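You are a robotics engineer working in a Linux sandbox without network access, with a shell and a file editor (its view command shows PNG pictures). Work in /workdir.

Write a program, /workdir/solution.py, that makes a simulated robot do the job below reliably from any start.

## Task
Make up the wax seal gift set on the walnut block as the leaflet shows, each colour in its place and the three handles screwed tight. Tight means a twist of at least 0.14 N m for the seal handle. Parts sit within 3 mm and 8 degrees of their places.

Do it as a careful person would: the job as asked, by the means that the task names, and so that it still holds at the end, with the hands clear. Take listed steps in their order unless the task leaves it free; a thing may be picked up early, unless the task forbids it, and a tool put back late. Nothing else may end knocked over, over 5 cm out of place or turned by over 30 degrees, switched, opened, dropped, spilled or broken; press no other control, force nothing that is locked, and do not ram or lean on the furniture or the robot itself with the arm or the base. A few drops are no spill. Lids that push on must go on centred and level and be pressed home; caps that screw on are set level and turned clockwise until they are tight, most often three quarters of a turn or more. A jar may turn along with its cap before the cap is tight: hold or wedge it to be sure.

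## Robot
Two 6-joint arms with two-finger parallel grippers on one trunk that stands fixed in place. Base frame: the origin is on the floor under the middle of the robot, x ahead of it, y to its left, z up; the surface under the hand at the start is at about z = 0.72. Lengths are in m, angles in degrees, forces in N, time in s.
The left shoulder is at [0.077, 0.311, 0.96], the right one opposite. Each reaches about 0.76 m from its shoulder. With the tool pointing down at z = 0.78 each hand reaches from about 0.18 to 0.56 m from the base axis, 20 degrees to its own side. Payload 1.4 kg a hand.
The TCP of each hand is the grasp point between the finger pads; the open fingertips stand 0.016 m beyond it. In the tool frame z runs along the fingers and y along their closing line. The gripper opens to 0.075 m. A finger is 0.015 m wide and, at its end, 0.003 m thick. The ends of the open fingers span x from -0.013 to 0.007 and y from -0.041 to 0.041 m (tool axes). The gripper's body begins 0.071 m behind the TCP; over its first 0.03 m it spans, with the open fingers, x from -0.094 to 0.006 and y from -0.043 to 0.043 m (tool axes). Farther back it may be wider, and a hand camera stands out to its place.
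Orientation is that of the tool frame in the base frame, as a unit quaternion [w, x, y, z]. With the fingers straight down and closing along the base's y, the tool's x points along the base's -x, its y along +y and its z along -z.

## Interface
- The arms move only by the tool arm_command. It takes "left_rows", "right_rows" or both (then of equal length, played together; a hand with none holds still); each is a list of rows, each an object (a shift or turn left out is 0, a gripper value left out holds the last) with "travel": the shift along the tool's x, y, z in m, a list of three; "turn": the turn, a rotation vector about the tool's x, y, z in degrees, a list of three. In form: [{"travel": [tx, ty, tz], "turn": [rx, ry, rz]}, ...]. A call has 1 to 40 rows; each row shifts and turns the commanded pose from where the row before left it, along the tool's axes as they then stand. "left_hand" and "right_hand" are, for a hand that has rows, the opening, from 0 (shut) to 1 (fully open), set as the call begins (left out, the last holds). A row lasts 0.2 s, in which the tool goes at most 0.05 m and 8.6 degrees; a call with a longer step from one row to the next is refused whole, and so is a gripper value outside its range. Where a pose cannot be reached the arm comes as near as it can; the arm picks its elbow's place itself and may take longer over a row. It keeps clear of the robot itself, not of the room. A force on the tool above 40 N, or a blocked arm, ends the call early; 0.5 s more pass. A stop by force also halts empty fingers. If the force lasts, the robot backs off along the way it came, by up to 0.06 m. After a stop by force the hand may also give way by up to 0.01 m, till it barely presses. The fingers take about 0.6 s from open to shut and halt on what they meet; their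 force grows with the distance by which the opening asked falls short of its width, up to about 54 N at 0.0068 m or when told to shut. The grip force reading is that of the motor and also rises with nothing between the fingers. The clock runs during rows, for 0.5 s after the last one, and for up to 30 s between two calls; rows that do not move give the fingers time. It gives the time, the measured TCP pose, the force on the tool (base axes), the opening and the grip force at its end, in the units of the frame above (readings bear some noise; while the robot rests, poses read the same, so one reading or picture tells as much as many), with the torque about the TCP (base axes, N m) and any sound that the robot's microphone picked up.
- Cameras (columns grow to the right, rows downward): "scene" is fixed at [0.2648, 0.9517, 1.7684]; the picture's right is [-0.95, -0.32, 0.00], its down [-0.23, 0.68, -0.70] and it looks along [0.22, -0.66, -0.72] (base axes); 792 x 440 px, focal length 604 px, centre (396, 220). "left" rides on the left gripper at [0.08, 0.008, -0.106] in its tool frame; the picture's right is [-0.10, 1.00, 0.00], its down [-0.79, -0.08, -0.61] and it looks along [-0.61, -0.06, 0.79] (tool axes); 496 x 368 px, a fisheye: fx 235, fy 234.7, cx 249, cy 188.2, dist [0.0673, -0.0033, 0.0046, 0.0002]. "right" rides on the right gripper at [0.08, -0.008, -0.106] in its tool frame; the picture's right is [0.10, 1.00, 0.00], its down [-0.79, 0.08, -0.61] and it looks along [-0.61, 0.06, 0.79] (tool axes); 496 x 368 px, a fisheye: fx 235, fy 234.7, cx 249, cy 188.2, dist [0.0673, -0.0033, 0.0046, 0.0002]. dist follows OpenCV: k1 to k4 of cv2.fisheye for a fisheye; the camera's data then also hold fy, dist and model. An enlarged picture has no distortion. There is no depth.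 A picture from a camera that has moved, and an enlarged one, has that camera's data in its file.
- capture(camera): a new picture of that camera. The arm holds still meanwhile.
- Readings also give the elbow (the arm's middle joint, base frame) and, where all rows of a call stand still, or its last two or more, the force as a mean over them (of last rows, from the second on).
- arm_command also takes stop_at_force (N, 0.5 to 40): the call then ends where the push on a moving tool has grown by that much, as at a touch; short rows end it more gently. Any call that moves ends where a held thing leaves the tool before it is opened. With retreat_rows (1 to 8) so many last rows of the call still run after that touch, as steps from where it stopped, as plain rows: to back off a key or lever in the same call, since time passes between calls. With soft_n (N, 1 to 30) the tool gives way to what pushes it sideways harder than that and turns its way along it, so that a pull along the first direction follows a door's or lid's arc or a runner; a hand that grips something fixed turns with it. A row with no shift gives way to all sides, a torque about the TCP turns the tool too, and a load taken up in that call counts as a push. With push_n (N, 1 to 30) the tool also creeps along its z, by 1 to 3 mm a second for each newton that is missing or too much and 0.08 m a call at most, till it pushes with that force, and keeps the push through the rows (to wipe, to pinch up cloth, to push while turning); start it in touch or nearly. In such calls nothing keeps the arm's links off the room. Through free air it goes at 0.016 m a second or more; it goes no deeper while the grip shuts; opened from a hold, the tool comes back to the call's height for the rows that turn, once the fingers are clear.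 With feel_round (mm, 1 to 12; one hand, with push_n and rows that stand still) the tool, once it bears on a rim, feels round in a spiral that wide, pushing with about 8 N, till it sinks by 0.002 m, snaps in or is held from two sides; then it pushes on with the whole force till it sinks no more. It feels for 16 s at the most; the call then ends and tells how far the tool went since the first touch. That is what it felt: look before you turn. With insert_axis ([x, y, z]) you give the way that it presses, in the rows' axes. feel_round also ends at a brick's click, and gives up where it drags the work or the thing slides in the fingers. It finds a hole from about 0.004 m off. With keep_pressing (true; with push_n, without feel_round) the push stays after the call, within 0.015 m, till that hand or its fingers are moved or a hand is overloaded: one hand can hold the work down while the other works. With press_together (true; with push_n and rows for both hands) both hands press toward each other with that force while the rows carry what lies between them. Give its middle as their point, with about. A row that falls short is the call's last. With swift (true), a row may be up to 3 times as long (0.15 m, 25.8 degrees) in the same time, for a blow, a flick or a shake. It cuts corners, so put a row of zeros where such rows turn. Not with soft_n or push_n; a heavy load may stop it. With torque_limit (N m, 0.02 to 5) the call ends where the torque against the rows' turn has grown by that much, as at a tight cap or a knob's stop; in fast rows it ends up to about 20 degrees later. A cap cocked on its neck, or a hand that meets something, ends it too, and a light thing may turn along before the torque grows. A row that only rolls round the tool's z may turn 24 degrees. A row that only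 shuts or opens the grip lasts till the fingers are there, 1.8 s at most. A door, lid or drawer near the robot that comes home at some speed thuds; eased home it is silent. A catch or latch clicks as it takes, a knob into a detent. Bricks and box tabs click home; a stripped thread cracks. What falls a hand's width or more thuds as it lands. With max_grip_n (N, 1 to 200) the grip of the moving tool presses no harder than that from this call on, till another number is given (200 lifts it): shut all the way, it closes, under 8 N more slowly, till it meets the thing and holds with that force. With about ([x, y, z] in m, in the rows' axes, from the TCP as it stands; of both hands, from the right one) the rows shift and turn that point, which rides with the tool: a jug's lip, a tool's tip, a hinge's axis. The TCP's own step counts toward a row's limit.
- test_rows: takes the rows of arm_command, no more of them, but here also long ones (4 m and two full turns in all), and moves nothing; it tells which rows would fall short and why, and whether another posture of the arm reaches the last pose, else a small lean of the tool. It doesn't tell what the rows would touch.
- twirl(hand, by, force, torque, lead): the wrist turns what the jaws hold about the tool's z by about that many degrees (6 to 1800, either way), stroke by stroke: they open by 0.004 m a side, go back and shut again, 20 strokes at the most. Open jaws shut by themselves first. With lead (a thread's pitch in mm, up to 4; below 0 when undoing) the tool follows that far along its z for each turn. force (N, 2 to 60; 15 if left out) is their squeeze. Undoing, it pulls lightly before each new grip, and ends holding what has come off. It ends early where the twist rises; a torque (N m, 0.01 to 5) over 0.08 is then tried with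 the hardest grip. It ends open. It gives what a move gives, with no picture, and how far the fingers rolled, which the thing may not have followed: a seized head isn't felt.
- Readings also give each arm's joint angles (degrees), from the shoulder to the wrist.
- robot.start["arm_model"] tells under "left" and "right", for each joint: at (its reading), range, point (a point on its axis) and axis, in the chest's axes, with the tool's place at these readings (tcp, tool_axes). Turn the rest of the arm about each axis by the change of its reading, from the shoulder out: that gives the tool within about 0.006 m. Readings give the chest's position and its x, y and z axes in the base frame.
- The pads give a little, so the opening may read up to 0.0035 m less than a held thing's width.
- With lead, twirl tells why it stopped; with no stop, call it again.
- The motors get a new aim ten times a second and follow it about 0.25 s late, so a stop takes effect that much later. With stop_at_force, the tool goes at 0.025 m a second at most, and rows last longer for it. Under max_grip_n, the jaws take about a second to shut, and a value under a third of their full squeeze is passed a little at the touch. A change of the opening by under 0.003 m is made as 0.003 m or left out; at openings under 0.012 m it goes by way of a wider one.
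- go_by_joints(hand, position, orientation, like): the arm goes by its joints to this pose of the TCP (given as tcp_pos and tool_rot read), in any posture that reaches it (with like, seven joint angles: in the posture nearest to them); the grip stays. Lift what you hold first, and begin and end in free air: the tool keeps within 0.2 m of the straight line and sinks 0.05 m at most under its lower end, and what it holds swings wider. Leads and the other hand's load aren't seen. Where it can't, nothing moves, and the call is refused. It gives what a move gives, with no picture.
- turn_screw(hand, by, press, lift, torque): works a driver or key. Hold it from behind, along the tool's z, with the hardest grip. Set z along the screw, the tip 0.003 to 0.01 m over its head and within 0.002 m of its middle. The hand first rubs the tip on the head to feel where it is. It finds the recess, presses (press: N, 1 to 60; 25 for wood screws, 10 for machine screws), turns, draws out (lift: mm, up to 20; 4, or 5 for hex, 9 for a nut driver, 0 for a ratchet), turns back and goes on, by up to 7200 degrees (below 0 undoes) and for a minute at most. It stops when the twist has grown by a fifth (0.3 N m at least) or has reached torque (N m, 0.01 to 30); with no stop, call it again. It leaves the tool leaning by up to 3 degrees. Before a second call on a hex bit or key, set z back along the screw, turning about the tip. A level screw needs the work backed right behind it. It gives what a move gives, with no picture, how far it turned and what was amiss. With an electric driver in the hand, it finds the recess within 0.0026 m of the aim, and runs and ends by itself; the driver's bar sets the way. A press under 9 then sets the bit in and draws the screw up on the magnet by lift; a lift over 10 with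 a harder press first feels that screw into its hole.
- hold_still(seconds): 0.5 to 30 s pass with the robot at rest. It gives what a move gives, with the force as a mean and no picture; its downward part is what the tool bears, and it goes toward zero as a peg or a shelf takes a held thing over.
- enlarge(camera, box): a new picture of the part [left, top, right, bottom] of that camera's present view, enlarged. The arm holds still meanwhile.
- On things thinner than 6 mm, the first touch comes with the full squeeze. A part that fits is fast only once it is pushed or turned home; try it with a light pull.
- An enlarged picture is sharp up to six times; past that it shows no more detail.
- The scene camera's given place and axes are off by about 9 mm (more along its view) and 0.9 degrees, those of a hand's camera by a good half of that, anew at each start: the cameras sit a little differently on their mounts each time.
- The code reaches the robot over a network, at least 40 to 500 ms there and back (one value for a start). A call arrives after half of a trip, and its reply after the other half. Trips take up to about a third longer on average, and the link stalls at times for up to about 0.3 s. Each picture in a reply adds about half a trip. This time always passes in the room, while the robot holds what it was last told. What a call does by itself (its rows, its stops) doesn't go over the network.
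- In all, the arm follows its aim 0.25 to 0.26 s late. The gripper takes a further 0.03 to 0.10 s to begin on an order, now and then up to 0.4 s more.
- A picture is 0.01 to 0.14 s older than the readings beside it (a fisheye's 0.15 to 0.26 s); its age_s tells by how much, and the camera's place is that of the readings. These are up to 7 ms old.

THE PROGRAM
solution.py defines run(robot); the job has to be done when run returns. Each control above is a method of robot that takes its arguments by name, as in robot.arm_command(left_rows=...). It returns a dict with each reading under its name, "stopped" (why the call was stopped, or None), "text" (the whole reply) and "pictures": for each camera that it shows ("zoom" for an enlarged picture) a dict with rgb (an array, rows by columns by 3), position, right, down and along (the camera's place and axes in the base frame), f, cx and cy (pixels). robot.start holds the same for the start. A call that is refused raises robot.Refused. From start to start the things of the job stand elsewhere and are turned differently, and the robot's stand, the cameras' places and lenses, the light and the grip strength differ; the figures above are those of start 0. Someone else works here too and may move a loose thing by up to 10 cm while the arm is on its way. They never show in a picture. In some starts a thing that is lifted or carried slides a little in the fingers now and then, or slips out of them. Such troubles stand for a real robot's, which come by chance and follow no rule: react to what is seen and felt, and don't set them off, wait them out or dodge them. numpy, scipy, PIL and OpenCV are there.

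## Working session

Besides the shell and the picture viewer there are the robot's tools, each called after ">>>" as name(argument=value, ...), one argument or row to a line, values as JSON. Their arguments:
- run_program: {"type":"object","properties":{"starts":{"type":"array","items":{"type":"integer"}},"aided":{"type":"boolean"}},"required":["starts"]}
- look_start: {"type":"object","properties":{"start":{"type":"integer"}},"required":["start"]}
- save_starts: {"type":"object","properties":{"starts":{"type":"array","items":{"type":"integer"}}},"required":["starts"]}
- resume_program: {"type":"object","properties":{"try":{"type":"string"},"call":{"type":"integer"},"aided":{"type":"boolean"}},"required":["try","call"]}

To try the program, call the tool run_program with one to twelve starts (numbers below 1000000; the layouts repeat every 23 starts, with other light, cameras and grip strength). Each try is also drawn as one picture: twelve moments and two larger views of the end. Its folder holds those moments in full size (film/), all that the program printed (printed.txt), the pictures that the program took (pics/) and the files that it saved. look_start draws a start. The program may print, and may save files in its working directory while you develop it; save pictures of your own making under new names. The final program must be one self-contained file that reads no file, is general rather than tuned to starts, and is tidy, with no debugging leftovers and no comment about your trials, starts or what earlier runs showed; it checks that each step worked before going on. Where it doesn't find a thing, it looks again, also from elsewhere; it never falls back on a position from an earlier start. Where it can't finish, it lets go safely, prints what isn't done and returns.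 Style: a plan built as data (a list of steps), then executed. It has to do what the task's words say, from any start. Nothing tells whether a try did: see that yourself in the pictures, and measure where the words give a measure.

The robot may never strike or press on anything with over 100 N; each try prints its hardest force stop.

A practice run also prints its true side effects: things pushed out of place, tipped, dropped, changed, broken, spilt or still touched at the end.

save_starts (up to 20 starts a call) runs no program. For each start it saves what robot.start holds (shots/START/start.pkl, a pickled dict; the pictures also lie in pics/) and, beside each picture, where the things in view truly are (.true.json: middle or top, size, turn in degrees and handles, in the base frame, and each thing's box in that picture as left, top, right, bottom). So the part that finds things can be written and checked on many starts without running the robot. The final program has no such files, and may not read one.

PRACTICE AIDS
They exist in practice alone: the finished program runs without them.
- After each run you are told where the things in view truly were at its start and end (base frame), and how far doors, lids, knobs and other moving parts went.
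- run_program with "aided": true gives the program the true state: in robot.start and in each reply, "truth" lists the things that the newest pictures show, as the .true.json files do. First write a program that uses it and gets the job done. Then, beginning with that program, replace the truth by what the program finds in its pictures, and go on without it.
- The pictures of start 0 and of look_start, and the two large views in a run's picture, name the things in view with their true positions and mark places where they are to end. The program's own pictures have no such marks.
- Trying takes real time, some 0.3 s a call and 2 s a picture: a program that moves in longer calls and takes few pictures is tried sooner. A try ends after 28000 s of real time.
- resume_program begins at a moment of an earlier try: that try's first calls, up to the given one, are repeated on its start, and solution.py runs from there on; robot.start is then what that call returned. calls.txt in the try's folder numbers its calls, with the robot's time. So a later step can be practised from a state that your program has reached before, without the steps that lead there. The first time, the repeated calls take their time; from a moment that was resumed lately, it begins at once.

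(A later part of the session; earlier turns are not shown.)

```bash
cd /workdir/dev; cat things.py hand.py
```

```text
# ---------------------------------------------------------------- the kit
# Sizes are in mm. Places are given in the block's frame: from the middle of its top, x from the lettering to
# the far edge, z up.

TABLE, POCKET_DEPTH = -28 * MM, 6.8 * MM
POCKETS = {
    "slot 1": ((0, 105), lambda e: rectangle(91.7 + 2 * e, 14.2 + 2 * e)),
    "slot 2": ((0, 75), lambda e: rectangle(91.7 + 2 * e, 14.2 + 2 * e)),
    "slot 3": ((0, 45), lambda e: rectangle(91.7 + 2 * e, 14.2 + 2 * e)),
    "slot 4": ((0, 15), lambda e: rectangle(91.7 + 2 * e, 14.2 + 2 * e)),
    "round pocket": ((-36, -98), lambda e: polygon(16, 19.8 + e)),
    "triangular pocket": ((-32, -40), lambda e: polygon(3, 10.5 + e, 180)),
    "hexagonal pocket": ((36, -100), lambda e: polygon(6, 14 + e)),
    "square pocket": ((36, -40), lambda e: polygon(4, 12.5 + e)),
}
BOARD, PEG_STRIP = box((-120, -370, -28), (120, 370, -19)), box((20, -355, -19), (70, -175, -13))
FRAME, BLOCK = box((-88, -143, -19), (88, 143, -10)), box((-75, -130, -10), (75, 130, 0))
PEGS = [prism(polygon(8, 3) + (45, y), -13, -4) for y in (-200, -265, -330)]


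class Fixture(Shape):
    """The block in its frame on the board. Of the pockets, the rims show and a part of the pale floors."""

    def __init__(self):
        super().__init__(BOARD, PEG_STRIP, FRAME, BLOCK, *PEGS)
        self.rings = [[ring(outline(e) + middle, z) * MM for e, z in ((0, -6.6), (0, -1), (0.75, 0))]
                      for middle, outline in POCKETS.values()]

    def edges(self, eye, gap):
        def sides(loop):
            return unit(np.roll(loop, -1, 0) - loop)

        def depth_inside(points, loop):
            seen = eye + (points - eye) * (loop[0, 2] - eye[2]) / (points[:, 2:] - eye[2])
            return ((seen[:, None] - loop) * np.cross(Z, sides(loop))).sum(-1).min(1)

        points, along, _ = super().edges(eye, gap)
        found = [(points, along, np.zeros(len(points), bool))]
        for loops in self.rings:
            for loop in loops:
                points, i = spread(loop, np.roll(loop, -1, 0), gap)
                inside = [depth_inside(points, other) for other in loops if other is not loop]
                pale = np.min(inside, 0) > 0
                keep = pale | ((loop is loops[2]) & (inside[0] < -3 * MM))
                found.append((points[keep], -sides(loop)[i][keep], pale[keep]))
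        return [np.concatenate(x) for x in zip(*found)]


class Relief:
    """The heights of what is on the table, on a grid of millimetres."""
    HALF = np.array([420, 640])

    def __init__(self, things=(), heights=None):
        self.heights = np.full(2 * self.HALF, TABLE, np.float32) if heights is None else heights.copy()
        for shape, T in things:
            for solid in shape.solids:
                corners = self.cells(apply(T, solid.corners))
                i, j = np.mgrid[tuple(slice(c.min(), c.max() + 1) for c in corners)]
                planes = solid.planes @ inv(T)
                side = (np.dstack([i, j]) - self.HALF) * MM @ planes[:, :2].T + planes[:, 3]
                level = -side / np.where(abs(planes[:, 2]) < 1e-6, 1e-6, planes[:, 2])
                top, bottom = level[..., planes[:, 2] > -1e-6].min(-1), level[..., planes[:, 2] <= -1e-6].max(-1)
                self.heights[i, j] = np.maximum(self.heights[i, j], np.where(top > bottom, top, TABLE))

    def cells(self, points):
        return tuple(np.clip(np.rint(points[..., k] / MM).astype(int) + n, 0, 2 * n - 1) for k, n in enumerate(self.HALF))

    def widened(self, mm):
        return Relief(heights=(cv2.dilate if mm > 0 else cv2.erode)(self.heights, np.ones((2 * abs(mm) + 1,) * 2)))

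    def gap(self, points):
        return points[..., 2] - self.heights[self.cells(points)]

    def landings(self, points, direction, ahead):
        """The distances ahead at which points that go in a direction touch down."""
        down = self.gap(points + ahead[:, None, None] * direction).min(1) <= 0
        return ahead[1:][down[1:] & ~down[:-1]]


FIXTURE, RAISED, HERE = Fixture(), Shape(BOARD, FRAME, BLOCK), np.eye(4)
FLOORS = Shape(*[prism(outline(-1) + middle, -4, -3) for middle, outline in POCKETS.values()])
GROUND = Relief([(FIXTURE, HERE)])
FOOTING = GROUND.widened(-2)


def tilted(tilt, bearings):
    return [(turn(Z * bearing) @ turn(Y * tilt))[:3, 2] for bearing in bearings]


def spins(count, axis=Z, about=(0, 0, 0)):
    return np.array([turn(axis * 360 * i / count, about) for i in range(count)])


# Where a part may be pinched. The place is a frame on the part with the pads closing along y and the tool coming
# down z, leaning by one of the angles. The fingertips go this deep below it; None puts the pads' middle on it.
# A part that yields rolls into line with pads that meet it askew.
Pinch = namedtuple("Pinch", "place width gap angles depth yields cost")


class Form:
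    """A kind of part. rests and leanings are its directions that point up when it lies level or against something,
    turns are those that leave it as it was, and from its tips it falls back by itself when it is let go."""
    tips, stable = [], 1

    def lean(self, T):
        return min(angle(T[2, :3], up) for up in self.rests)

    def usual(self, T):
        return np.interp(T[2, :3] @ self.rests[0], [-0.9, -0.1, 1], [0.55, 0.88, 1])

    def as_felt(self, hold, width):
        """The hold that agrees with the width between the fingers."""
        return hold

    def apart(self, A, B):
        """The angle between two poses."""
        traces = (A[:3, :3].T @ B[:3, :3] * self.turns[:, :3, :3]).sum((1, 2))
        return np.degrees(np.arccos(np.clip((traces.max() - 1) / 2, -1, 1)))


class Stick(Form):
    shape = skin = Shape(prism(rectangle(90, 13), 0, 15))
    rests, leanings, yaw_step, guesses = [Z, Y], [unit(Z + Y), unit(Z - Y)], 6, 4
    turns = (spins(2)[:, None] @ spins(2, X, shape.middle)).reshape(-1, 4, 4)
    tips, stable, squeeze = [30 * X, -30 * X], 2, 20
    pinches = [Pinch(shift([x * MM, 0, 7.5 * MM]) @ turn(X * roll) @ shift(Z * height / 2 * MM), width, 7,
                     range(-45, 61, 15), depth, True, abs(x) / 50 + (7 - depth) / 2)
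               for x in (-24, 0, 24) for roll, width, height, depth in
               ((0, 13, 15, 7), (0, 13, 15, 4.5), (90, 15, 13, 6), (90, 15, 13, 3.5))]

    def as_felt(self, hold, width):
        return hold if (abs(hold[1, 1]) > 0.7) == (width < 14 * MM) else turn(X * 90, self.shape.middle) @ hold


class TeaLight(Form):
    shape, skin = Shape(lathe((0, 18.9), (16, 18.9))), Shape(lathe((15.5, 18.9), (16, 18.9)))
    rests, leanings, yaw_step, guesses = [Z], tilted(22, [0]), 45, 5
    turns, squeeze = spins(36), 10
    pinches = [Pinch(shift(16 * MM * Z), 38, 8, range(-30, 51, 10), 8, False, 0)]


class Die(Form):
    yaw_step, guesses, squeeze, stable, tips = 12, 10, 40, 2, [30 * X, -30 * X, 30 * Y, -30 * Y]

    def __init__(self, sides, inner, phase=0):
        stud = lathe((16, 3.95), (23.5, 3.95), (25, 2.95), sides=20)
        self.shape = self.skin = Shape(prism(polygon(sides, inner, phase), 0, 16), stud)
        bearings = np.linspace(0, 360 / sides, 12 // sides, endpoint=False)
        self.rests = [Z] + tilted(90, [phase + 180])
        self.leanings = tilted(21, bearings) + tilted(42, bearings) + tilted(150, bearings[::2])
        self.turns = spins(sides)
        by_stud = [Pinch(shift(25 * MM * Z) @ turn(Z * spin), 7.9, 4.5, range(-60, 101, 10), 8, False, 0)
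                   for spin in range(0, 360 // sides, 15)]
        edge = turn(Z * (phase + 180)) @ shift(np.array([inner * (2 if sides == 3 else 1), 0, 8]) * MM) @ turn(Y * 90)
        by_faces = [Pinch(edge @ turn(Z * spin), 16, 6, range(-45, 46, 15), 13 if sides == 3 else 6.5, True, 1)
                    for spin in (90, -90)]
        by_sides = [Pinch(shift(8 * MM * Z) @ turn(X * flip) @ shift(8 * MM * Z) @ turn(Z * (phase + spin)),
                          inner * (3 if sides == 3 else 2), 6, range(-45, 61, 15), 10, False, 2)
                    for flip in (0, 180) for spin in (90, -90)]
        self.pinches = by_stud + by_faces + by_sides


class Handle(Form):
    shape = Shape(lathe((0, 7.9), (12, 7.9)), lathe((12, 7.9), (16.5, 9.4), (26, 6.9)),
                  lathe((26, 6.9), (50, 13.45), (66, 13.45), (70, 11.3), (75, 5.9)))
    skin = Shape(*shape.solids[1:])
    rests, leanings, yaw_step, guesses = tilted(83, [0]) + [Z], tilted(105, [0]), 10, 5
    turns, tips, squeeze = spins(60), [18 * Y, -18 * Y], 30
    pinches = [Pinch(shift(58 * MM * Z), 27, 11, [*range(-150, -29, 15), *range(15, 151, 9)], None, False, 0)]
    pinches += [Pinch(shift(z * MM * Z) @ turn(Y * 90) @ turn(Z * spin), width, 6, range(-45, 46, 15), depth, False, cost)
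                for z, width, depth, cost in ((56, 27, 6, 3), (56, 27, 3, 5), (56, 27, 1, 8), (6, 16, 5, 5), (6, 16, 2, 8))
                for spin in (0, 180)]


Part = namedtuple("Part", "name colour form")
STICK, HANDLE = Stick(), Handle()
PARTS = {part.name: part for part in [
    Part("red stick", "red", STICK), Part("green stick", "green", STICK),
    Part("blue stick", "blue", STICK), Part("purple stick", "purple", STICK),
    Part("tea light", "white", TeaLight()),
    Part("pink handle", "pink", HANDLE), Part("teal handle", "teal", HANDLE), Part("yellow handle", "gold", HANDLE),
    Part("triangular die", "gold", Die(3, 10, 180)), Part("square die", "gold", Die(4, 12)),
    Part("hexagonal die", "gold", Die(6, 13.5)),
]}


# ---------------------------------------------------------------- the robot

SIDE = {"left": 1.0, "right": -1.0}
JOINT_RANGE = np.array([[-140, 140], [-88, 118], [16, 175], [-88, 88], [-88, 88], [-118, 118]], float)
UPPER_ARM, FOREARM, ELBOW_KINK = 0.264, 0.2523, 13.77
WRIST = np.array([-0.044, 0, -0.1663])
PADS = np.array([-2, 0, 7]) * MM
FULL_OPENING, PAD_GIVE = 0.075, 0.033 * MM


def finger_solids(side):
    """A finger whose pad lies at y = 0, from sections (z, x from, x to, y from, y to)."""
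    sections = [(16, -4.3, 5, 0, 2), (14, -6.8, 6.5, 0, 2.7), (-12, -29, 6.5, 0, 7.5), (-53, -80, 6.5, 3.8, 25)]
    corners = [[(x, side * y, z) for x in (a, b) for y in (c, d)] for z, a, b, c, d in sections]
    return [Solid(np.concatenate(part) * MM) for part in (corners[:3], corners[2:])]


FINGERS = {side: Shape(*finger_solids(side)) for side in (-1, 1)}
PALM = Shape(box((-90, -43, -101), (8, 43, -62)))
BODY = Shape(*PALM.solids, box((55, -28, -135), (106, 28, -92)), prism(polygon(8, 30) - (44, 0), -240, -101))


def tool_pose(p, heading=0.0, lean=0.0):
    """Fingers down, turned to a heading and leaning out along it, with the camera behind."""
    return shift(p) @ turn(Z * heading) @ turn(Y * (180 - lean))


def hub(name):
    return np.array([0.06, 0.3 * SIDE[name], 0.96])


def joint_angles(name, T):
    x, z = T[..., :3, 0], T[..., :3, 2]
    wrist = T[..., :3, 3] + T[..., :3, :3] @ WRIST - hub(name)
    outward = unit(wrist * [1, 1, 0])
    pitch = np.arctan2((z * outward).sum(-1), z[..., 2]) % (2 * np.pi)
    out = (wrist * outward).sum(-1) - 0.02 - 0.074 * np.sin(pitch)
    up = wrist[..., 2] - 0.074 * np.cos(pitch)
    upper, fore = UPPER_ARM, FOREARM
    cosine = (out ** 2 + up ** 2 - upper ** 2 - fore ** 2) / (2 * upper * fore)
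    bend = np.arccos(np.clip(cosine, -1, 1))
    shoulder = np.arctan2(out, up) - np.arctan2(fore * np.sin(bend), upper + fore * np.cos(bend))
    elbow = bend + np.radians(ELBOW_KINK)
    level = np.cos(pitch)[..., None] * outward - np.sin(pitch)[..., None] * Z
    return np.degrees(np.stack([
        np.arctan2(wrist[..., 1], wrist[..., 0]), shoulder, elbow - np.maximum(cosine - 1, 0), pitch - shoulder - elbow,
        np.arcsin(np.clip((z * np.cross(Z, outward)).sum(-1), -1, 1)),
        np.arctan2((np.cross(level, x) * z).sum(-1), (level * x).sum(-1))], -1))


def pose_at(name, angles):
    base, shoulder, elbow, wrist, side, roll = angles
    arm = shift(hub(name)) @ turn(Z * base) @ shift(0.02 * X) @ turn(Y * shoulder)
    arm = arm @ shift(UPPER_ARM * Z) @ turn(Y * (elbow - ELBOW_KINK)) @ shift(FOREARM * Z) @ turn(Y * (wrist + ELBOW_KINK))
    return arm @ shift(0.074 * Z) @ turn(-X * side) @ turn(Z * roll) @ shift(-WRIST)


def between(A, B, step=0.04, degrees=7.5):
    rotation, travel = offset(A, B)
    n = int(max(1, np.ceil(length(travel) / step), np.ceil(length(rotation) / degrees)))
    return [nudged(A, rotation * i / n, travel * i / n) for i in range(1, n + 1)]


class Setback(Exception):
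    """A step has not worked."""


Load = namedtuple("Load", "part hold width")


class Hand:
    """One arm with its camera. Poses are true ones: the readings, corrected by what the camera last saw."""

    def __init__(self, robot, name):
        self.robot, self.name, self.reply = robot, name, robot.start
        self.lens = robot.start["pictures"][name]
        self.base, self.error, self.anchors = np.eye(4), np.zeros((2, 3)), []
        self.load, self.parked = None, False
        axes = np.array([self.lens[k] for k in ("right", "down", "along")]).T
        self.mount = inv(self.reading) @ frame(Rotation.from_matrix(axes).as_matrix(), self.lens["position"])

    def read(self, what):
        return self.reply[f"{self.name}_{what}"]

    @property
    def reading(self):
        return self.base @ frame(Rotation.from_quat(np.roll(self.read("tool_rot"), -1)).as_matrix(), self.read("tcp_pos"))

    @property
    def pose(self):
        return nudged(self.reading, *self.error)

    @property
    def width(self):
        return self.read("width")

    def as_read(self, T):
        return nudged(T, *-self.error)

    def correct(self, tool, anchor=False):
        """Takes a pose for the true one. Anchors also tell where the robot stands."""
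        if anchor:
            self.anchors.append([apply(T, [WRIST, 0.05 * X, -0.05 * X, 0.05 * Y, -0.05 * Y]) for T in (inv(self.base) @ self.reading, tool)])
            read, true = np.concatenate(self.anchors, 1)
            M = (true - true.mean(0)).T @ (read - read.mean(0))
            yaw = np.degrees(np.arctan2(M[1, 0] - M[0, 1], M[0, 0] + M[1, 1]))
            self.base = shift(true.mean(0)) @ turn(Z * yaw) @ shift(-read.mean(0))
        self.error = np.array(offset(self.reading, tool))

    def angles(self, T):
        return joint_angles(self.name, inv(self.base) @ self.as_read(T))

    def room(self, T):
        """Degrees left to the nearest joint's end; below zero the pose is out of reach."""
        angles = self.angles(T)
        return np.minimum(angles - JOINT_RANGE[:, 0], JOINT_RANGE[:, 1] - angles).min(-1)

    def gripper(self):
        return [(FINGERS[s], self.pose @ shift(s * Y * self.width / 2)) for s in (-1, 1)] + [(PALM, self.pose)]

    def carried(self):
        return [(self.load.part.form.shape, self.pose @ inv(self.load.hold))] if self.load else []

    def follow(self, poses, opening=None, rest=1, error=None, **options):
        """Leads the tool through poses, on the way to which the readings' error turns into the given one.

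        Tells whether a limit that was asked for has stopped it."""
        errors = np.linspace(self.error, self.error if error is None else error, len(poses) + 1)
        chain = np.array([nudged(T, *-e) for T, e in zip([self.pose, *poses], errors)])
        rows = [{"travel": S[:3, 3].tolist(), "turn": turn_of(S).tolist()} for S in inv(chain[:-1]) @ chain[1:]]
        rows += [{}] * rest
        if opening is not None:
            options[f"{self.name}_hand"] = float(np.clip(opening / FULL_OPENING, 0, 1))
        self.parked = False
        for i in range(0, len(rows), 40):
            self.reply = self.robot.arm_command(**{f"{self.name}_rows": rows[i:i + 40]}, **options)
            if self.reply["stopped"]:
                break
        self.error = errors[length(chain[:, :3, :3] - self.reading[:3, :3]).sum(1).argmin()]
        if self.load and self.width < self.load.width - 5 * MM:
            raise Setback(f"the {self.load.part.name} has slipped out of the fingers")
        if self.reply["stopped"] and not {"torque_limit", "feel_round"} & set(options):
            raise Setback(f"the {self.name} arm was stopped: {self.reply['stopped']}")
        return bool(self.reply["stopped"])

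    def move(self, T, step=0.02, **options):
        self.follow(between(self.pose, T, step), **options)

    def reach(self, T, tolerance=1.2, tries=3):
        """Moves, and makes up for what the soft joints leave undone (mm and degrees)."""
        for _ in range(tries):
            self.move(T)
            rotation, travel = offset(self.pose, T)
            if max(length(rotation), length(travel) / MM) < tolerance:
                break

    def shut(self, force):
        self.follow([], opening=0, rest=3, max_grip_n=force)

    def open(self, opening):
        self.load = None
        self.follow([], opening=opening, rest=3)

    def arc(self, *vias):
        """Poses from here through some others with the joints turning evenly, within their ranges."""
        angles, path = self.angles(np.array([self.pose, *vias])), []
        angles[1:-1] = angles[1:-1].clip(JOINT_RANGE[:, 0] + 5, JOINT_RANGE[:, 1] - 5)
        for first, last in zip(angles, angles[1:]):
            count, excess = 1, 1
            while excess >= 1 and abs(last - first).max() > 0.1:
                count = int(np.ceil(count * excess * 1.01))
                poses = [nudged(self.base @ pose_at(self.name, q), *self.error) for q in np.linspace(first, last, count)]
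                excess = max(max(length(r) / 8, length(p) / 0.045) for r, p in map(offset, poses, poses[1:]))
                path += poses[1:] * int(excess < 1)
        return path

    def vantages(self, point, distance, aside=0):
        """Poses that show a point above the fingertips, with costs that favour near and steep views."""
        x, y, _ = point - apply(self.base, hub(self.name))
        found = []
        for factor, above, lean in product((1, 1.2, 1.45, 1.75), (21, 31), range(-10, 50, 5)):
            T = tool_pose([0, 0, 0], np.degrees(np.arctan2(y, x)) + aside, lean)
            sight = T @ self.mount @ turn(X * above) @ shift(Z * distance * factor)
            T = shift(point - sight[:3, 3]) @ T
            if self.room(T) > 20:
                found.append((factor / abs(sight[2, 2]) ** 1.5 + 0.03 * above, T))
        return sorted(found, key=lambda f: f[0])

    def look(self, point, radius):
        """An enlarged picture of what lies round a point."""
        local = apply(inv(self.pose @ self.mount), point)
        off_axis = min(np.arctan2(length(local[:2]), local[2]), 1.0)
        bent = off_axis * np.polyval(np.r_[self.lens["dist"][::-1], 1], off_axis ** 2)
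        pixel = unit(local[:2]) * bent * self.lens["f"] + [self.lens["cx"], self.lens["cy"]]
        half = np.clip(np.arctan2(radius, length(local)) * self.lens["f"], 40, 110)
        middle = np.clip(pixel, half, np.array(self.lens["rgb"].shape[1::-1]) - half)
        return self.enlarge(np.r_[middle - half, middle + half])

    def enlarge(self, window):
        picture = self.robot.enlarge(camera=self.name, box=[int(v) for v in window])["pictures"]["zoom"]
        return View(picture, self.pose @ self.mount)

    def calibrate(self):
        """Finds how the camera sits on its mount from where the open fingertips show."""
        view, tool = self.enlarge([149, 130, 349, 330]), self.pose
        dark = np.clip((np.percentile(view.tone[..., 0], 85) - 0.35 - view.tone[..., 0]) / 0.4, 0, 1)
        fingers = Shape(*[Solid(s.corners + side * Y * self.width / 2) for side in FINGERS for s in FINGERS[side].solids])
        roots = [(Shape(box((-90, -80, -101), (8, 80, -35))), tool)]
        T, score = max((fit(view, fingers, tool @ shift(np.array([x, y, 0]) * MM), 0.2, 6, roots, dark, 14, tool, np.zeros(3))
                        for x, y in product(range(-10, 11, 5), repeat=2)), key=lambda f: f[1])
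        if score > 0.35:
            self.mount = inv(T @ shift(0.9 * MM * Z)) @ view.pose
        return score > 0.35
```

```bash
cd /workdir/dev; cat see.py plan.py
```

```text
# ---------------------------------------------------------------- finding things

NEAREST = 0.02


@dataclass(eq=False)
class Sighting:
    part: Part
    pose: np.ndarray
    score: float
    distance: float


def middle_of(part, T):
    return apply(T, part.form.shape.middle)


def attitude(form, up, yaw, middle=(0, 0, 0)):
    """The pose of a part with its middle at a place and one of its directions pointing up."""
    return shift(middle) @ turn(Z * yaw) @ turn(swing(up, Z)) @ shift(-form.shape.middle)


def silhouette(view, things, size=None, corner=0, scale=1):
    mask = np.zeros(size or view.rgb.shape[:2], np.uint8)
    for shape, T in things:
        for solid in shape.solids:
            points = apply(T, solid.corners)
            if ((points - view.eye) @ view.pose[:3, 2]).min() < NEAREST:
                points = apply(T, spread(*solid.ends, 0.01)[0])
                points = points[(points - view.eye) @ view.pose[:3, 2] > NEAREST]
            if len(points):
                pixels = (view.pixels(points) - corner) * scale
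                cv2.fillConvexPoly(mask, cv2.convexHull(np.int32(np.rint(8 * pixels))), 1, shift=3)
    return mask.astype(np.float32)


def grown(mask, pixels):
    disc = cv2.getStructuringElement(cv2.MORPH_ELLIPSE, (2 * int(abs(pixels) + 0.5) + 1,) * 2)
    return (cv2.dilate if pixels > 0 else cv2.erode)(mask, disc)


def search_block(view, middle):
    """The poses near a place at which pale pockets in a green frame match the picture best."""
    step, half, reach = 4, np.array([23, 37]), 85
    pockets, top, border = np.zeros((3, *(2 * half[::-1] + 1)), np.float32)
    for place, outline in POCKETS.values():
        cv2.fillPoly(pockets, [np.int32(8 * ((outline(0) + place) / step + half))], 1, shift=3)
    cv2.fillPoly(top, [np.int32(rectangle(145, 255) / step + half)], 1)
    cv2.polylines(border, [np.int32(rectangle(162, 272) / step + half)], True, 1, 3)
    pattern = np.dstack([pockets / pockets.sum() - (top - pockets) / (top - pockets).sum(), border / border.sum()])
    signs = np.dstack([view.likeness("pale"), view.likeness("green")])
    grid = np.dstack(np.meshgrid(*[np.arange(-reach, reach + 1) * step * MM] * 2, [0]))
    found = []
    for pitch, yaw in product((-6, -3, 0, 3, 6), range(0, 360, 5)):
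        T = turn(view.pose[:3, 0] * pitch, view.eye) @ shift(middle) @ turn(Z * yaw)
        pixels = view.pixels(apply(T, grid))
        score = cv2.matchTemplate(sample(signs, pixels) * view.shows(pixels)[..., None], pattern, cv2.TM_CCORR)
        _, best, _, (i, j) = cv2.minMaxLoc(score)
        found.append((best, T @ shift(grid[j + half[1], i + half[0]])))
    return [T for _, T in sorted(found, key=lambda f: -f[0])[:8]]


def guesses(view, form, spot, evidence, earlier):
    """Poses near a spot at which a part, lying as it did earlier or another way, covers the evidence well."""
    cell, inner, outer = form.shape.radius / 16, 22, 36
    scale, centre = length(spot - view.eye) / view.f / cell, view.pixels(spot)
    pixels = centre + np.dstack(np.meshgrid(*[np.arange(-outer, outer + 1)] * 2)) / scale
    patch = sample(evidence, pixels) * view.shows(pixels, 0)
    sight, tries, kept = unit(spot - view.eye), [], []
    poses = [shift(spot - apply(T, form.shape.middle)) @ T for T in earlier]
    poses += [attitude(form, up, yaw, spot) for up, yaw in product(form.rests + form.leanings, range(0, 360, form.yaw_step))]
    for i, T in enumerate(poses):
        mask = silhouette(view, [(form.skin, T)], (2 * inner + 1,) * 2, centre - inner / scale, scale)
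        _, cover, _, place = cv2.minMaxLoc(cv2.matchTemplate(patch, mask, cv2.TM_CCORR))
        tries.append((cover * (1.05 if i < len(earlier) else form.usual(T) ** 0.5), T, place))
    tries.sort(key=lambda t: -t[0])
    for cover, T, place in tries:
        if len(kept) == form.guesses or cover < 0.7 * tries[0][0]:
            break
        if all(form.apart(T, other) > 20 for other in kept):
            ray = view.rays(centre + (np.array(place) + inner - outer) / scale)
            kept.append(shift(view.eye + ray * ((spot - view.eye) @ sight) / (ray @ sight) - spot) @ T)
    return kept


def landed(view, part, T):
    """The poses along the line of sight at which a part touches the ground, the nearest to the given one first."""
    sight = unit(middle_of(part, T) - view.eye)
    ahead = FOOTING.landings(apply(T, part.form.shape.surface), sight, np.arange(-80, 80, 0.5) * MM)
    return [shift(sight * d) @ T for d in sorted(ahead, key=abs)] or [T]


def judge(view, part, T, like, clear, blockers):
    """Fits a part to the picture and rates how well its edges, its colour and its footing agree."""
    form, sight = part.form, middle_of(part, T) - view.eye
    distance, sight = length(sight), unit(sight)
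    level = np.ptp(GROUND.heights[GROUND.cells(apply(T, form.shape.surface))]) < MM
    tilt = 2 if level and form.lean(T) < 1 else 8
    slack = (3 + 25 * distance * length(sight[:2]) / abs(sight[2])) / abs(sight[2])
    span = max(4.0, 3 * MM * view.f / distance)
    outline = None if part.colour == "white" else np.maximum(like, view.likeness("gold"))
    T, edges = fit(view, form.shape, T, [tilt, tilt, 8], 2.5 * np.eye(3) + np.outer(sight, sight) * slack / 2,
                   blockers, outline, span)
    mask = silhouette(view, [(form.skin, T)])
    beside = grown(mask, span) * (1 - grown(silhouette(view, [(form.shape, T)]), 1))
    covered = (mask * like).sum()
    colour = covered / (covered + (mask * (1 - like) * clear).sum() + (beside * like).sum() + 1)
    whole = min(1, 1.3 * covered / (mask.sum() + 1)) * view.shows(view.pixels(apply(T, form.shape.corners))).mean()
    resting = landed(view, part, T)[0]
    footing = 0.5 + 0.5 / (1 + (length(resting[:3, 3] - T[:3, 3]) / MM / slack / 2) ** 2)
    footing *= np.interp(form.lean(T), [4, 10], [1, 0.7 if level else 1])
    return Sighting(part, resting, edges * colour * np.sqrt(whole) * footing * form.usual(T), distance)


def colour_map(view, colour):
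    """How much each pixel looks like a part of this colour, given what of the fixture lies behind it."""
    like = view.likeness(colour)
    if colour == "green":
        rim = silhouette(view, [(Shape(FRAME), HERE)]) * (1 - silhouette(view, [(Shape(BLOCK), HERE)]))
        return like * (1 - 0.5 * grown(rim, 4))
    if colour == "white":
        return like * (1 - 0.5 * grown(silhouette(view, [(FLOORS, HERE)]), 5))
    if colour == "gold":
        dull = np.clip(6 * (view.tone[..., 2] - 0.3), 0, 1) * (abs(view.tone[..., 1] - 0.35) < 0.3)
        return np.maximum(like, dull * (1 - grown(silhouette(view, [(FIXTURE, HERE)]), 4)))
    return like


def detect(view, parts, blockers, earlier):
    """The parts that show in a picture."""
    found, blockers = [], list(blockers)
    taken = grown(silhouette(view, blockers), 2)
    for colour in dict.fromkeys(part.colour for part in parts):
        like = colour_map(view, colour) * (1 - taken)
        left = grown(grown(np.uint8(like > 0.6), -3), 3)
        while left.any():
            _, labels, stats, centres = cv2.connectedComponentsWithStats(left)
            blob = 1 + stats[1:, cv2.CC_STAT_AREA].argmax()
            ray = view.rays(centres[blob])
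            distance = min(GROUND.landings((view.eye - 8 * MM * Z)[None], ray, np.arange(0.04, 1, MM)), default=1)
            spot, area = view.eye + distance * ray, stats[blob, cv2.CC_STAT_AREA] * (distance / view.f / MM) ** 2
            best = None
            if 50 < area < 4000 and -0.34 < spot[0] < 0.3 and abs(spot[1]) < 0.56:
                clear, near = 1 - taken, [s for s in earlier if length(middle_of(s.part, s.pose) - spot) < 0.05]
                sightings = [judge(view, part, T, like, clear, blockers + [(RAISED, HERE)])
                             for part in parts if part.colour == colour and area > 0.12 * (part.form.shape.radius / MM) ** 2
                             for guess in guesses(view, part.form, spot, like - (1 - like) * clear,
                                                  [s.pose for s in near if s.part is part])
                             for T in landed(view, part, guess)]
                best = max(sightings, key=lambda s: s.score, default=None)
            if best and best.score > 0.15:
                found.append(best)
                blockers.append((best.part.form.shape, best.pose))
                mask = grown(silhouette(view, blockers[-1:]), MM * view.f / distance)
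                taken, like = np.maximum(taken, mask), like * (1 - mask)
                left = grown(grown(left * np.uint8(1 - mask), -3), 3)
            else:
                left[labels == blob] = 0
    return found


def localise(view, tool, blockers):
    """The tool's pose as the fixture in a picture tells it, and how well the edges agree."""
    coarse, middle = 6, view.rays(view.centre)
    distance = min(length(view.on_level(view.centre, TABLE) - view.eye), 0.5)
    reach = int(0.045 / distance * view.f / coarse)
    signs = np.dstack([np.clip(5 * (view.tone[..., 1] - 0.13), 0, 1), view.likeness("green")])
    signs = (2 * signs - 1) * (1 - silhouette(view, blockers))[..., None]
    signs = cv2.resize(signs, None, fx=1 / coarse, fy=1 / coarse, interpolation=cv2.INTER_AREA)

    def agreement(T, reach):
        size = tuple(n + 2 * reach for n in signs.shape[:2])
        board, rim, block, floors = (silhouette(view, [(shape, T)], size, (0.5 - reach) * coarse, 1 / coarse)
                                     for shape in (FIXTURE, Shape(FRAME), Shape(BLOCK), FLOORS))
        expected = np.dstack([board - rim * (1 - block) - floors, rim * (1 - block)])
        return cv2.matchTemplate(2 * expected - 1, signs, cv2.TM_CCORR) / signs.size

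    pale, wrist, tries = view.likeness("pale"), apply(tool, WRIST), []
    away = np.dstack(np.meshgrid(*[np.arange(reach, -reach - 1, -1)] * 2))
    j, i = np.unravel_index((agreement(HERE, reach) - 0.03 * (length(away) / reach) ** 2).argmax(), away.shape[:2])
    travel = distance * (view.rays(view.centre + coarse * away[j, i]) - middle)
    lever = view.eye + distance * middle - wrist
    for start in (HERE, shift(travel), turn(swing(lever, lever + travel), wrist)):
        T, score = fit(view, FIXTURE, start, 2, 5, blockers, pale, 14, expected=HERE, pivot=wrist)
        tries.append((score + 3 * agreement(T, 0).item() - 0.01 * length(turn_of(T)), inv(T) @ tool, score))
    return max(tries, key=lambda t: t[0])[1:]


# ---------------------------------------------------------------- planning

MARGINS = (0, 1, 3, 7, 14)
NARROW_GAP = 3 * MM
HOVER = 45 * MM
SET_DOWN = 4.0


def gripper_points():
    """Points on the gripper, their margins' grades, and how far each moves along y with the opening and the grip."""
    rows = []
    for shape, side in ((FINGERS[-1], -0.5), (FINGERS[1], 0.5), (BODY, 0)):
        grade = 1 + (shape.surface[:, 2] < 4 * MM) + (shape.surface[:, 2] < -25 * MM)
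        cells = np.round(shape.surface / np.array([0, 3.5, 7, 18])[grade, None] / MM)
        for i in np.unique(np.c_[cells, grade], axis=0, return_index=True)[1]:
            rows += [(*shape.surface[i], grade[i], side, 0)] + [(*shape.surface[i], 1, 0, side)] * int(grade[i] == 1)
    return np.array(rows)


GRIPPER = gripper_points()


class Obstacles:
    """The things on the table, each layer with a wider margin round them."""

    def __init__(self, things):
        self.relief = Relief(things, GROUND.heights)
        self.layers = np.array([self.relief.widened(mm).heights + mm * MM for mm in MARGINS])

    def touches(self, points, layer, allowed=0.0):
        return (points[..., 2] + allowed < self.layers[(layer, *self.relief.cells(points))]).any(-1)

    def crowding(self, T, opening, width):
        """A cost for tool poses: 0 with ample room, more as the gripper nears things, infinite where it meets them."""
        points = GRIPPER[:, :3] + Y * (np.outer(opening, GRIPPER[:, 4]) + np.outer(width, GRIPPER[:, 5]))[..., None]
        points = points @ T[:, :3, :3].transpose(0, 2, 1) + T[:, None, :3, 3]
        grade = GRIPPER[:, 3].astype(int)
        near_leaflet = (points[..., 0] - 0.4 * (points[..., 2] - TABLE) - 0.15).max(1).clip(0, 0.1)
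        yielding = np.outer((opening - width) * T[:, 2, 1], -GRIPPER[:, 4]).clip(0, 3 * MM)
        return np.where(self.touches(points, 0, 0.5 * MM + yielding), np.inf,
                        3 * self.touches(points, grade) + 0.7 * self.touches(points, grade + 1) + 10 * near_leaflet)

    def effort(self, hand, poses, opening, width):
        """A cost for tool poses that also counts how hard they are to reach."""
        T = poses.reshape(-1, 4, 4)
        opening, width = (np.broadcast_to(v, poses.shape[:-2]).ravel() for v in (opening, width))
        cost = np.full(len(T), np.inf)
        open_to = np.flatnonzero((T[:, 2, :3] @ BODY.corners.T).min(1) + T[:, 2, 3] > TABLE)
        room = np.minimum(hand.room(T[open_to]), hand.room(hovering(T[open_to], HOVER)) + 3)
        open_to, room = open_to[room > 7], room[room > 7]
        cost[open_to] = np.interp(room, [7, 12, 20, 45], [4, 2, 0.6, 0])
        across = -SIDE[hand.name] * apply(inv(hand.base), T[:, :3, 3])[:, 1]
        cost += T[:, 2, 1] ** 2 + 10 * T[:, 2, 1] ** 4 + np.interp(across, [0.05, 0.15, 0.25], [0, 1, 30])
        for i in np.array_split(open_to, len(open_to) // 500 + 1):
            cost[i] += self.crowding(T[i], opening[i], width[i])
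        return cost.reshape(poses.shape[:-2])

    def risk(self, hand, path, opening):
        """A cost for leading the gripper and its load along a path."""
        points = GRIPPER[:, :3] + Y * (opening * GRIPPER[:, 4:5] + hand.width * GRIPPER[:, 5:6])
        if hand.load:
            points = np.r_[points, apply(inv(hand.load.hold), hand.load.part.form.shape.surface)]
        poses = np.array([hand.pose] + [T for A, B in zip([hand.pose] + path, path) for T in between(A, B, 0.01, 3)])
        points = points @ poses[:, :3, :3].transpose(0, 2, 1) + poses[:, None, :3, 3]
        return (10 * self.touches(points, 2) + self.touches(points, 4, -15 * MM)).sum() + 0.05 * len(poses)

    def risk_at(self, T, opening):
        return self.touches(apply(T, GRIPPER[:, :3] + Y * opening * GRIPPER[:, 4:].sum(1, keepdims=True)), 4, -15 * MM)

    def is_free(self, spot, radius):
        low, high = (self.relief.cells(spot + d) for d in (-radius, radius))
        return self.relief.heights[low[0]:high[0], low[1]:high[1]].max() < TABLE + MM


def hovering(T, height):
    """Tool poses drawn back upward, without moving toward either finger."""
    closing, back = T[..., :3, 1], T.copy()
    back[..., :3, 3] += height * unit(Z - closing * closing[..., 2:])
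    return back


@cache
def grips(form):
    """The tool's poses on a part: the ways to hold it, and the ways to take it that lead to them."""
    holds, takes, finger = [], [], FINGERS[1].surface
    for pinch in form.pinches:
        for lean in pinch.angles:
            local = tool_pose([0, 0, 0], 0, lean) @ shift(-PADS if pinch.depth is None else np.array([-0.5, 0, -12.5]) * MM)
            if pinch.depth is not None:
                x, _, z = apply(local, finger).T
                local = shift(-Z * (z[abs(x) < 13 * MM].min() + pinch.depth * MM)) @ local
            width, cost = pinch.width * MM, pinch.cost + (pinch.depth is not None) * ((lean - 15) / 75) ** 2
            ways = [(0, pinch.gap * MM, 0), (0, NARROW_GAP, 0.8)]
            ways += [(skew, NARROW_GAP + abs(skew) / 8 * MM, abs(skew) / 8) for skew in (-24, -12, 12, 24) if pinch.yields]
            for skew, gap, extra in ways:
                askew = turn(X * skew, -Z * (pinch.depth or 0) * MM / 2)
                takes.append((pinch.place @ askew @ local, width + 2 * gap, cost + extra, len(holds)))
            holds.append((pinch.place @ local, width, cost))
    return [np.array(column) for column in zip(*holds)], [np.array(column) for column in zip(*takes)]


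Take = namedtuple("Take", "hand grip hold opening width cost")


class Route:
    """How a part gets to its goal: straight, or by being set down on the table and taken anew."""

    def __init__(self, form, goal, hands, obstacles):
        self.form, self.goal, self.hands, self.obstacles = form, goal, hands, obstacles
        (self.holds, self.widths, self.hold_costs), self.takes = grips(form)

    def placing(self, hand, poses, holds, widths):
        """The cost of each hold on the part at each pose, for each of its turns."""
        tools = poses[..., None, None, :, :] @ self.form.turns[:, None] @ holds
        return self.obstacles.effort(hand, tools, widths + 2 * NARROW_GAP, widths)

    @cached_property
    def stops(self):
        """Poses in which to let go over free spots of the table; the first of each row is where the part settles."""
        form, stops = self.form, []
        for y in (-0.28, -0.14, 0, 0.14, 0.28):
            spots = [apply(self.hands[0].base, [x, y + aside, 0]) for x in (0.36, 0.32, 0.28) for aside in (0, 0.04, -0.04)]
            spot = next((s for s in spots if self.obstacles.is_free(s, form.shape.radius + 0.025)), None)
            for up, yaw in product(form.rests[:form.stable] if spot is not None else [], range(0, 360, 20)):
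                T = attitude(form, up, yaw, spot)
                if all(form.apart(T, row[0]) > 5 or length(T[:2, 3] - row[0][:2, 3]) > 0.1 for row in stops[-36:]):
                    row = [T @ turn(tip * (up is form.rests[0]), form.shape.middle) for tip in [0 * X] + form.tips]
                    stops.append([shift(Z * (TABLE + (3 if i else 0.5) * MM - apply(P, form.shape.corners)[:, 2].min())) @ P
                                  for i, P in enumerate(row)])
        return np.array(stops).reshape(-1, 1 + len(form.tips), 4, 4)

    def letting_go(self, hand, holds, widths):
        tipped = (np.arange(self.stops.shape[1]) > 0)[:, None, None]
        return self.placing(hand, self.stops, holds, widths) + tipped + SET_DOWN

    @cached_property
    def direct(self):
        return {hand: self.placing(hand, self.goal, self.holds, self.widths).min(0) for hand in self.hands}

    @cached_property
    def onward(self):
        """The cost that remains from each hold, and from each stop."""
        letting = {hand: self.letting_go(hand, self.holds, self.widths).min(2) for hand in self.hands}
        from_hold = dict(self.direct)
        for _ in range(3):
            from_stop = np.min([(letting[hand][:, 0] - SET_DOWN + self.hold_costs + from_hold[hand]).min(1)
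                                for hand in self.hands], 0)
            for hand in self.hands:
                by_stop = (letting[hand].min(1) + from_stop[:, None]).min(0, initial=np.inf)
                from_hold[hand] = np.minimum(self.direct[hand], by_stop)
        return from_hold, from_stop

    def take(self, T, surcharge):
        """The best way to take the part where it lies. surcharge adds to the cost of a hand's poses."""
        poses, openings, costs, hold = self.takes
        on_part = self.form.turns[:, None] @ poses
        taking = {hand: self.obstacles.effort(hand, T @ on_part, openings, self.widths[hold]) + costs
                  + surcharge(hand, T @ on_part) for hand in self.hands}

        def best(remaining):
            hand = min(self.hands, key=lambda h: (taking[h] + remaining[h][hold]).min())
            total = taking[hand] + remaining[hand][hold]
            k, i = np.unravel_index(total.argmin(), total.shape)
            return Take(hand, on_part[k, i], self.form.turns[k] @ self.holds[hold[i]], openings[i], self.widths[hold[i]], total[k, i])

        take = best(self.direct)
        return take if take.cost < SET_DOWN + 1.5 else best(self.onward[0])

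    def put(self, hand, hold, width, anywhere=False):
        """Where to bring the part as it is held: a pose or None, and whether that is the goal."""
        holds, widths = hold[None], np.array([width])
        at_goal = self.placing(hand, self.goal, holds, widths)[:, 0] + (np.inf if anywhere else 0)
        best = at_goal.min(), self.goal @ self.form.turns[at_goal.argmin()], True
        if best[0] > SET_DOWN + 1 and len(self.stops):
            total = self.letting_go(hand, holds, widths)[..., 0] + self.onward[1].clip(0, 50)[:, None, None]
            stop, tip, k = np.unravel_index(total.argmin(), total.shape)
            best = min(best, (total.min(), self.stops[stop, tip] @ self.form.turns[k], False), key=lambda b: b[0])
        return best[1] if best[0] < np.inf else None, best[2]
```

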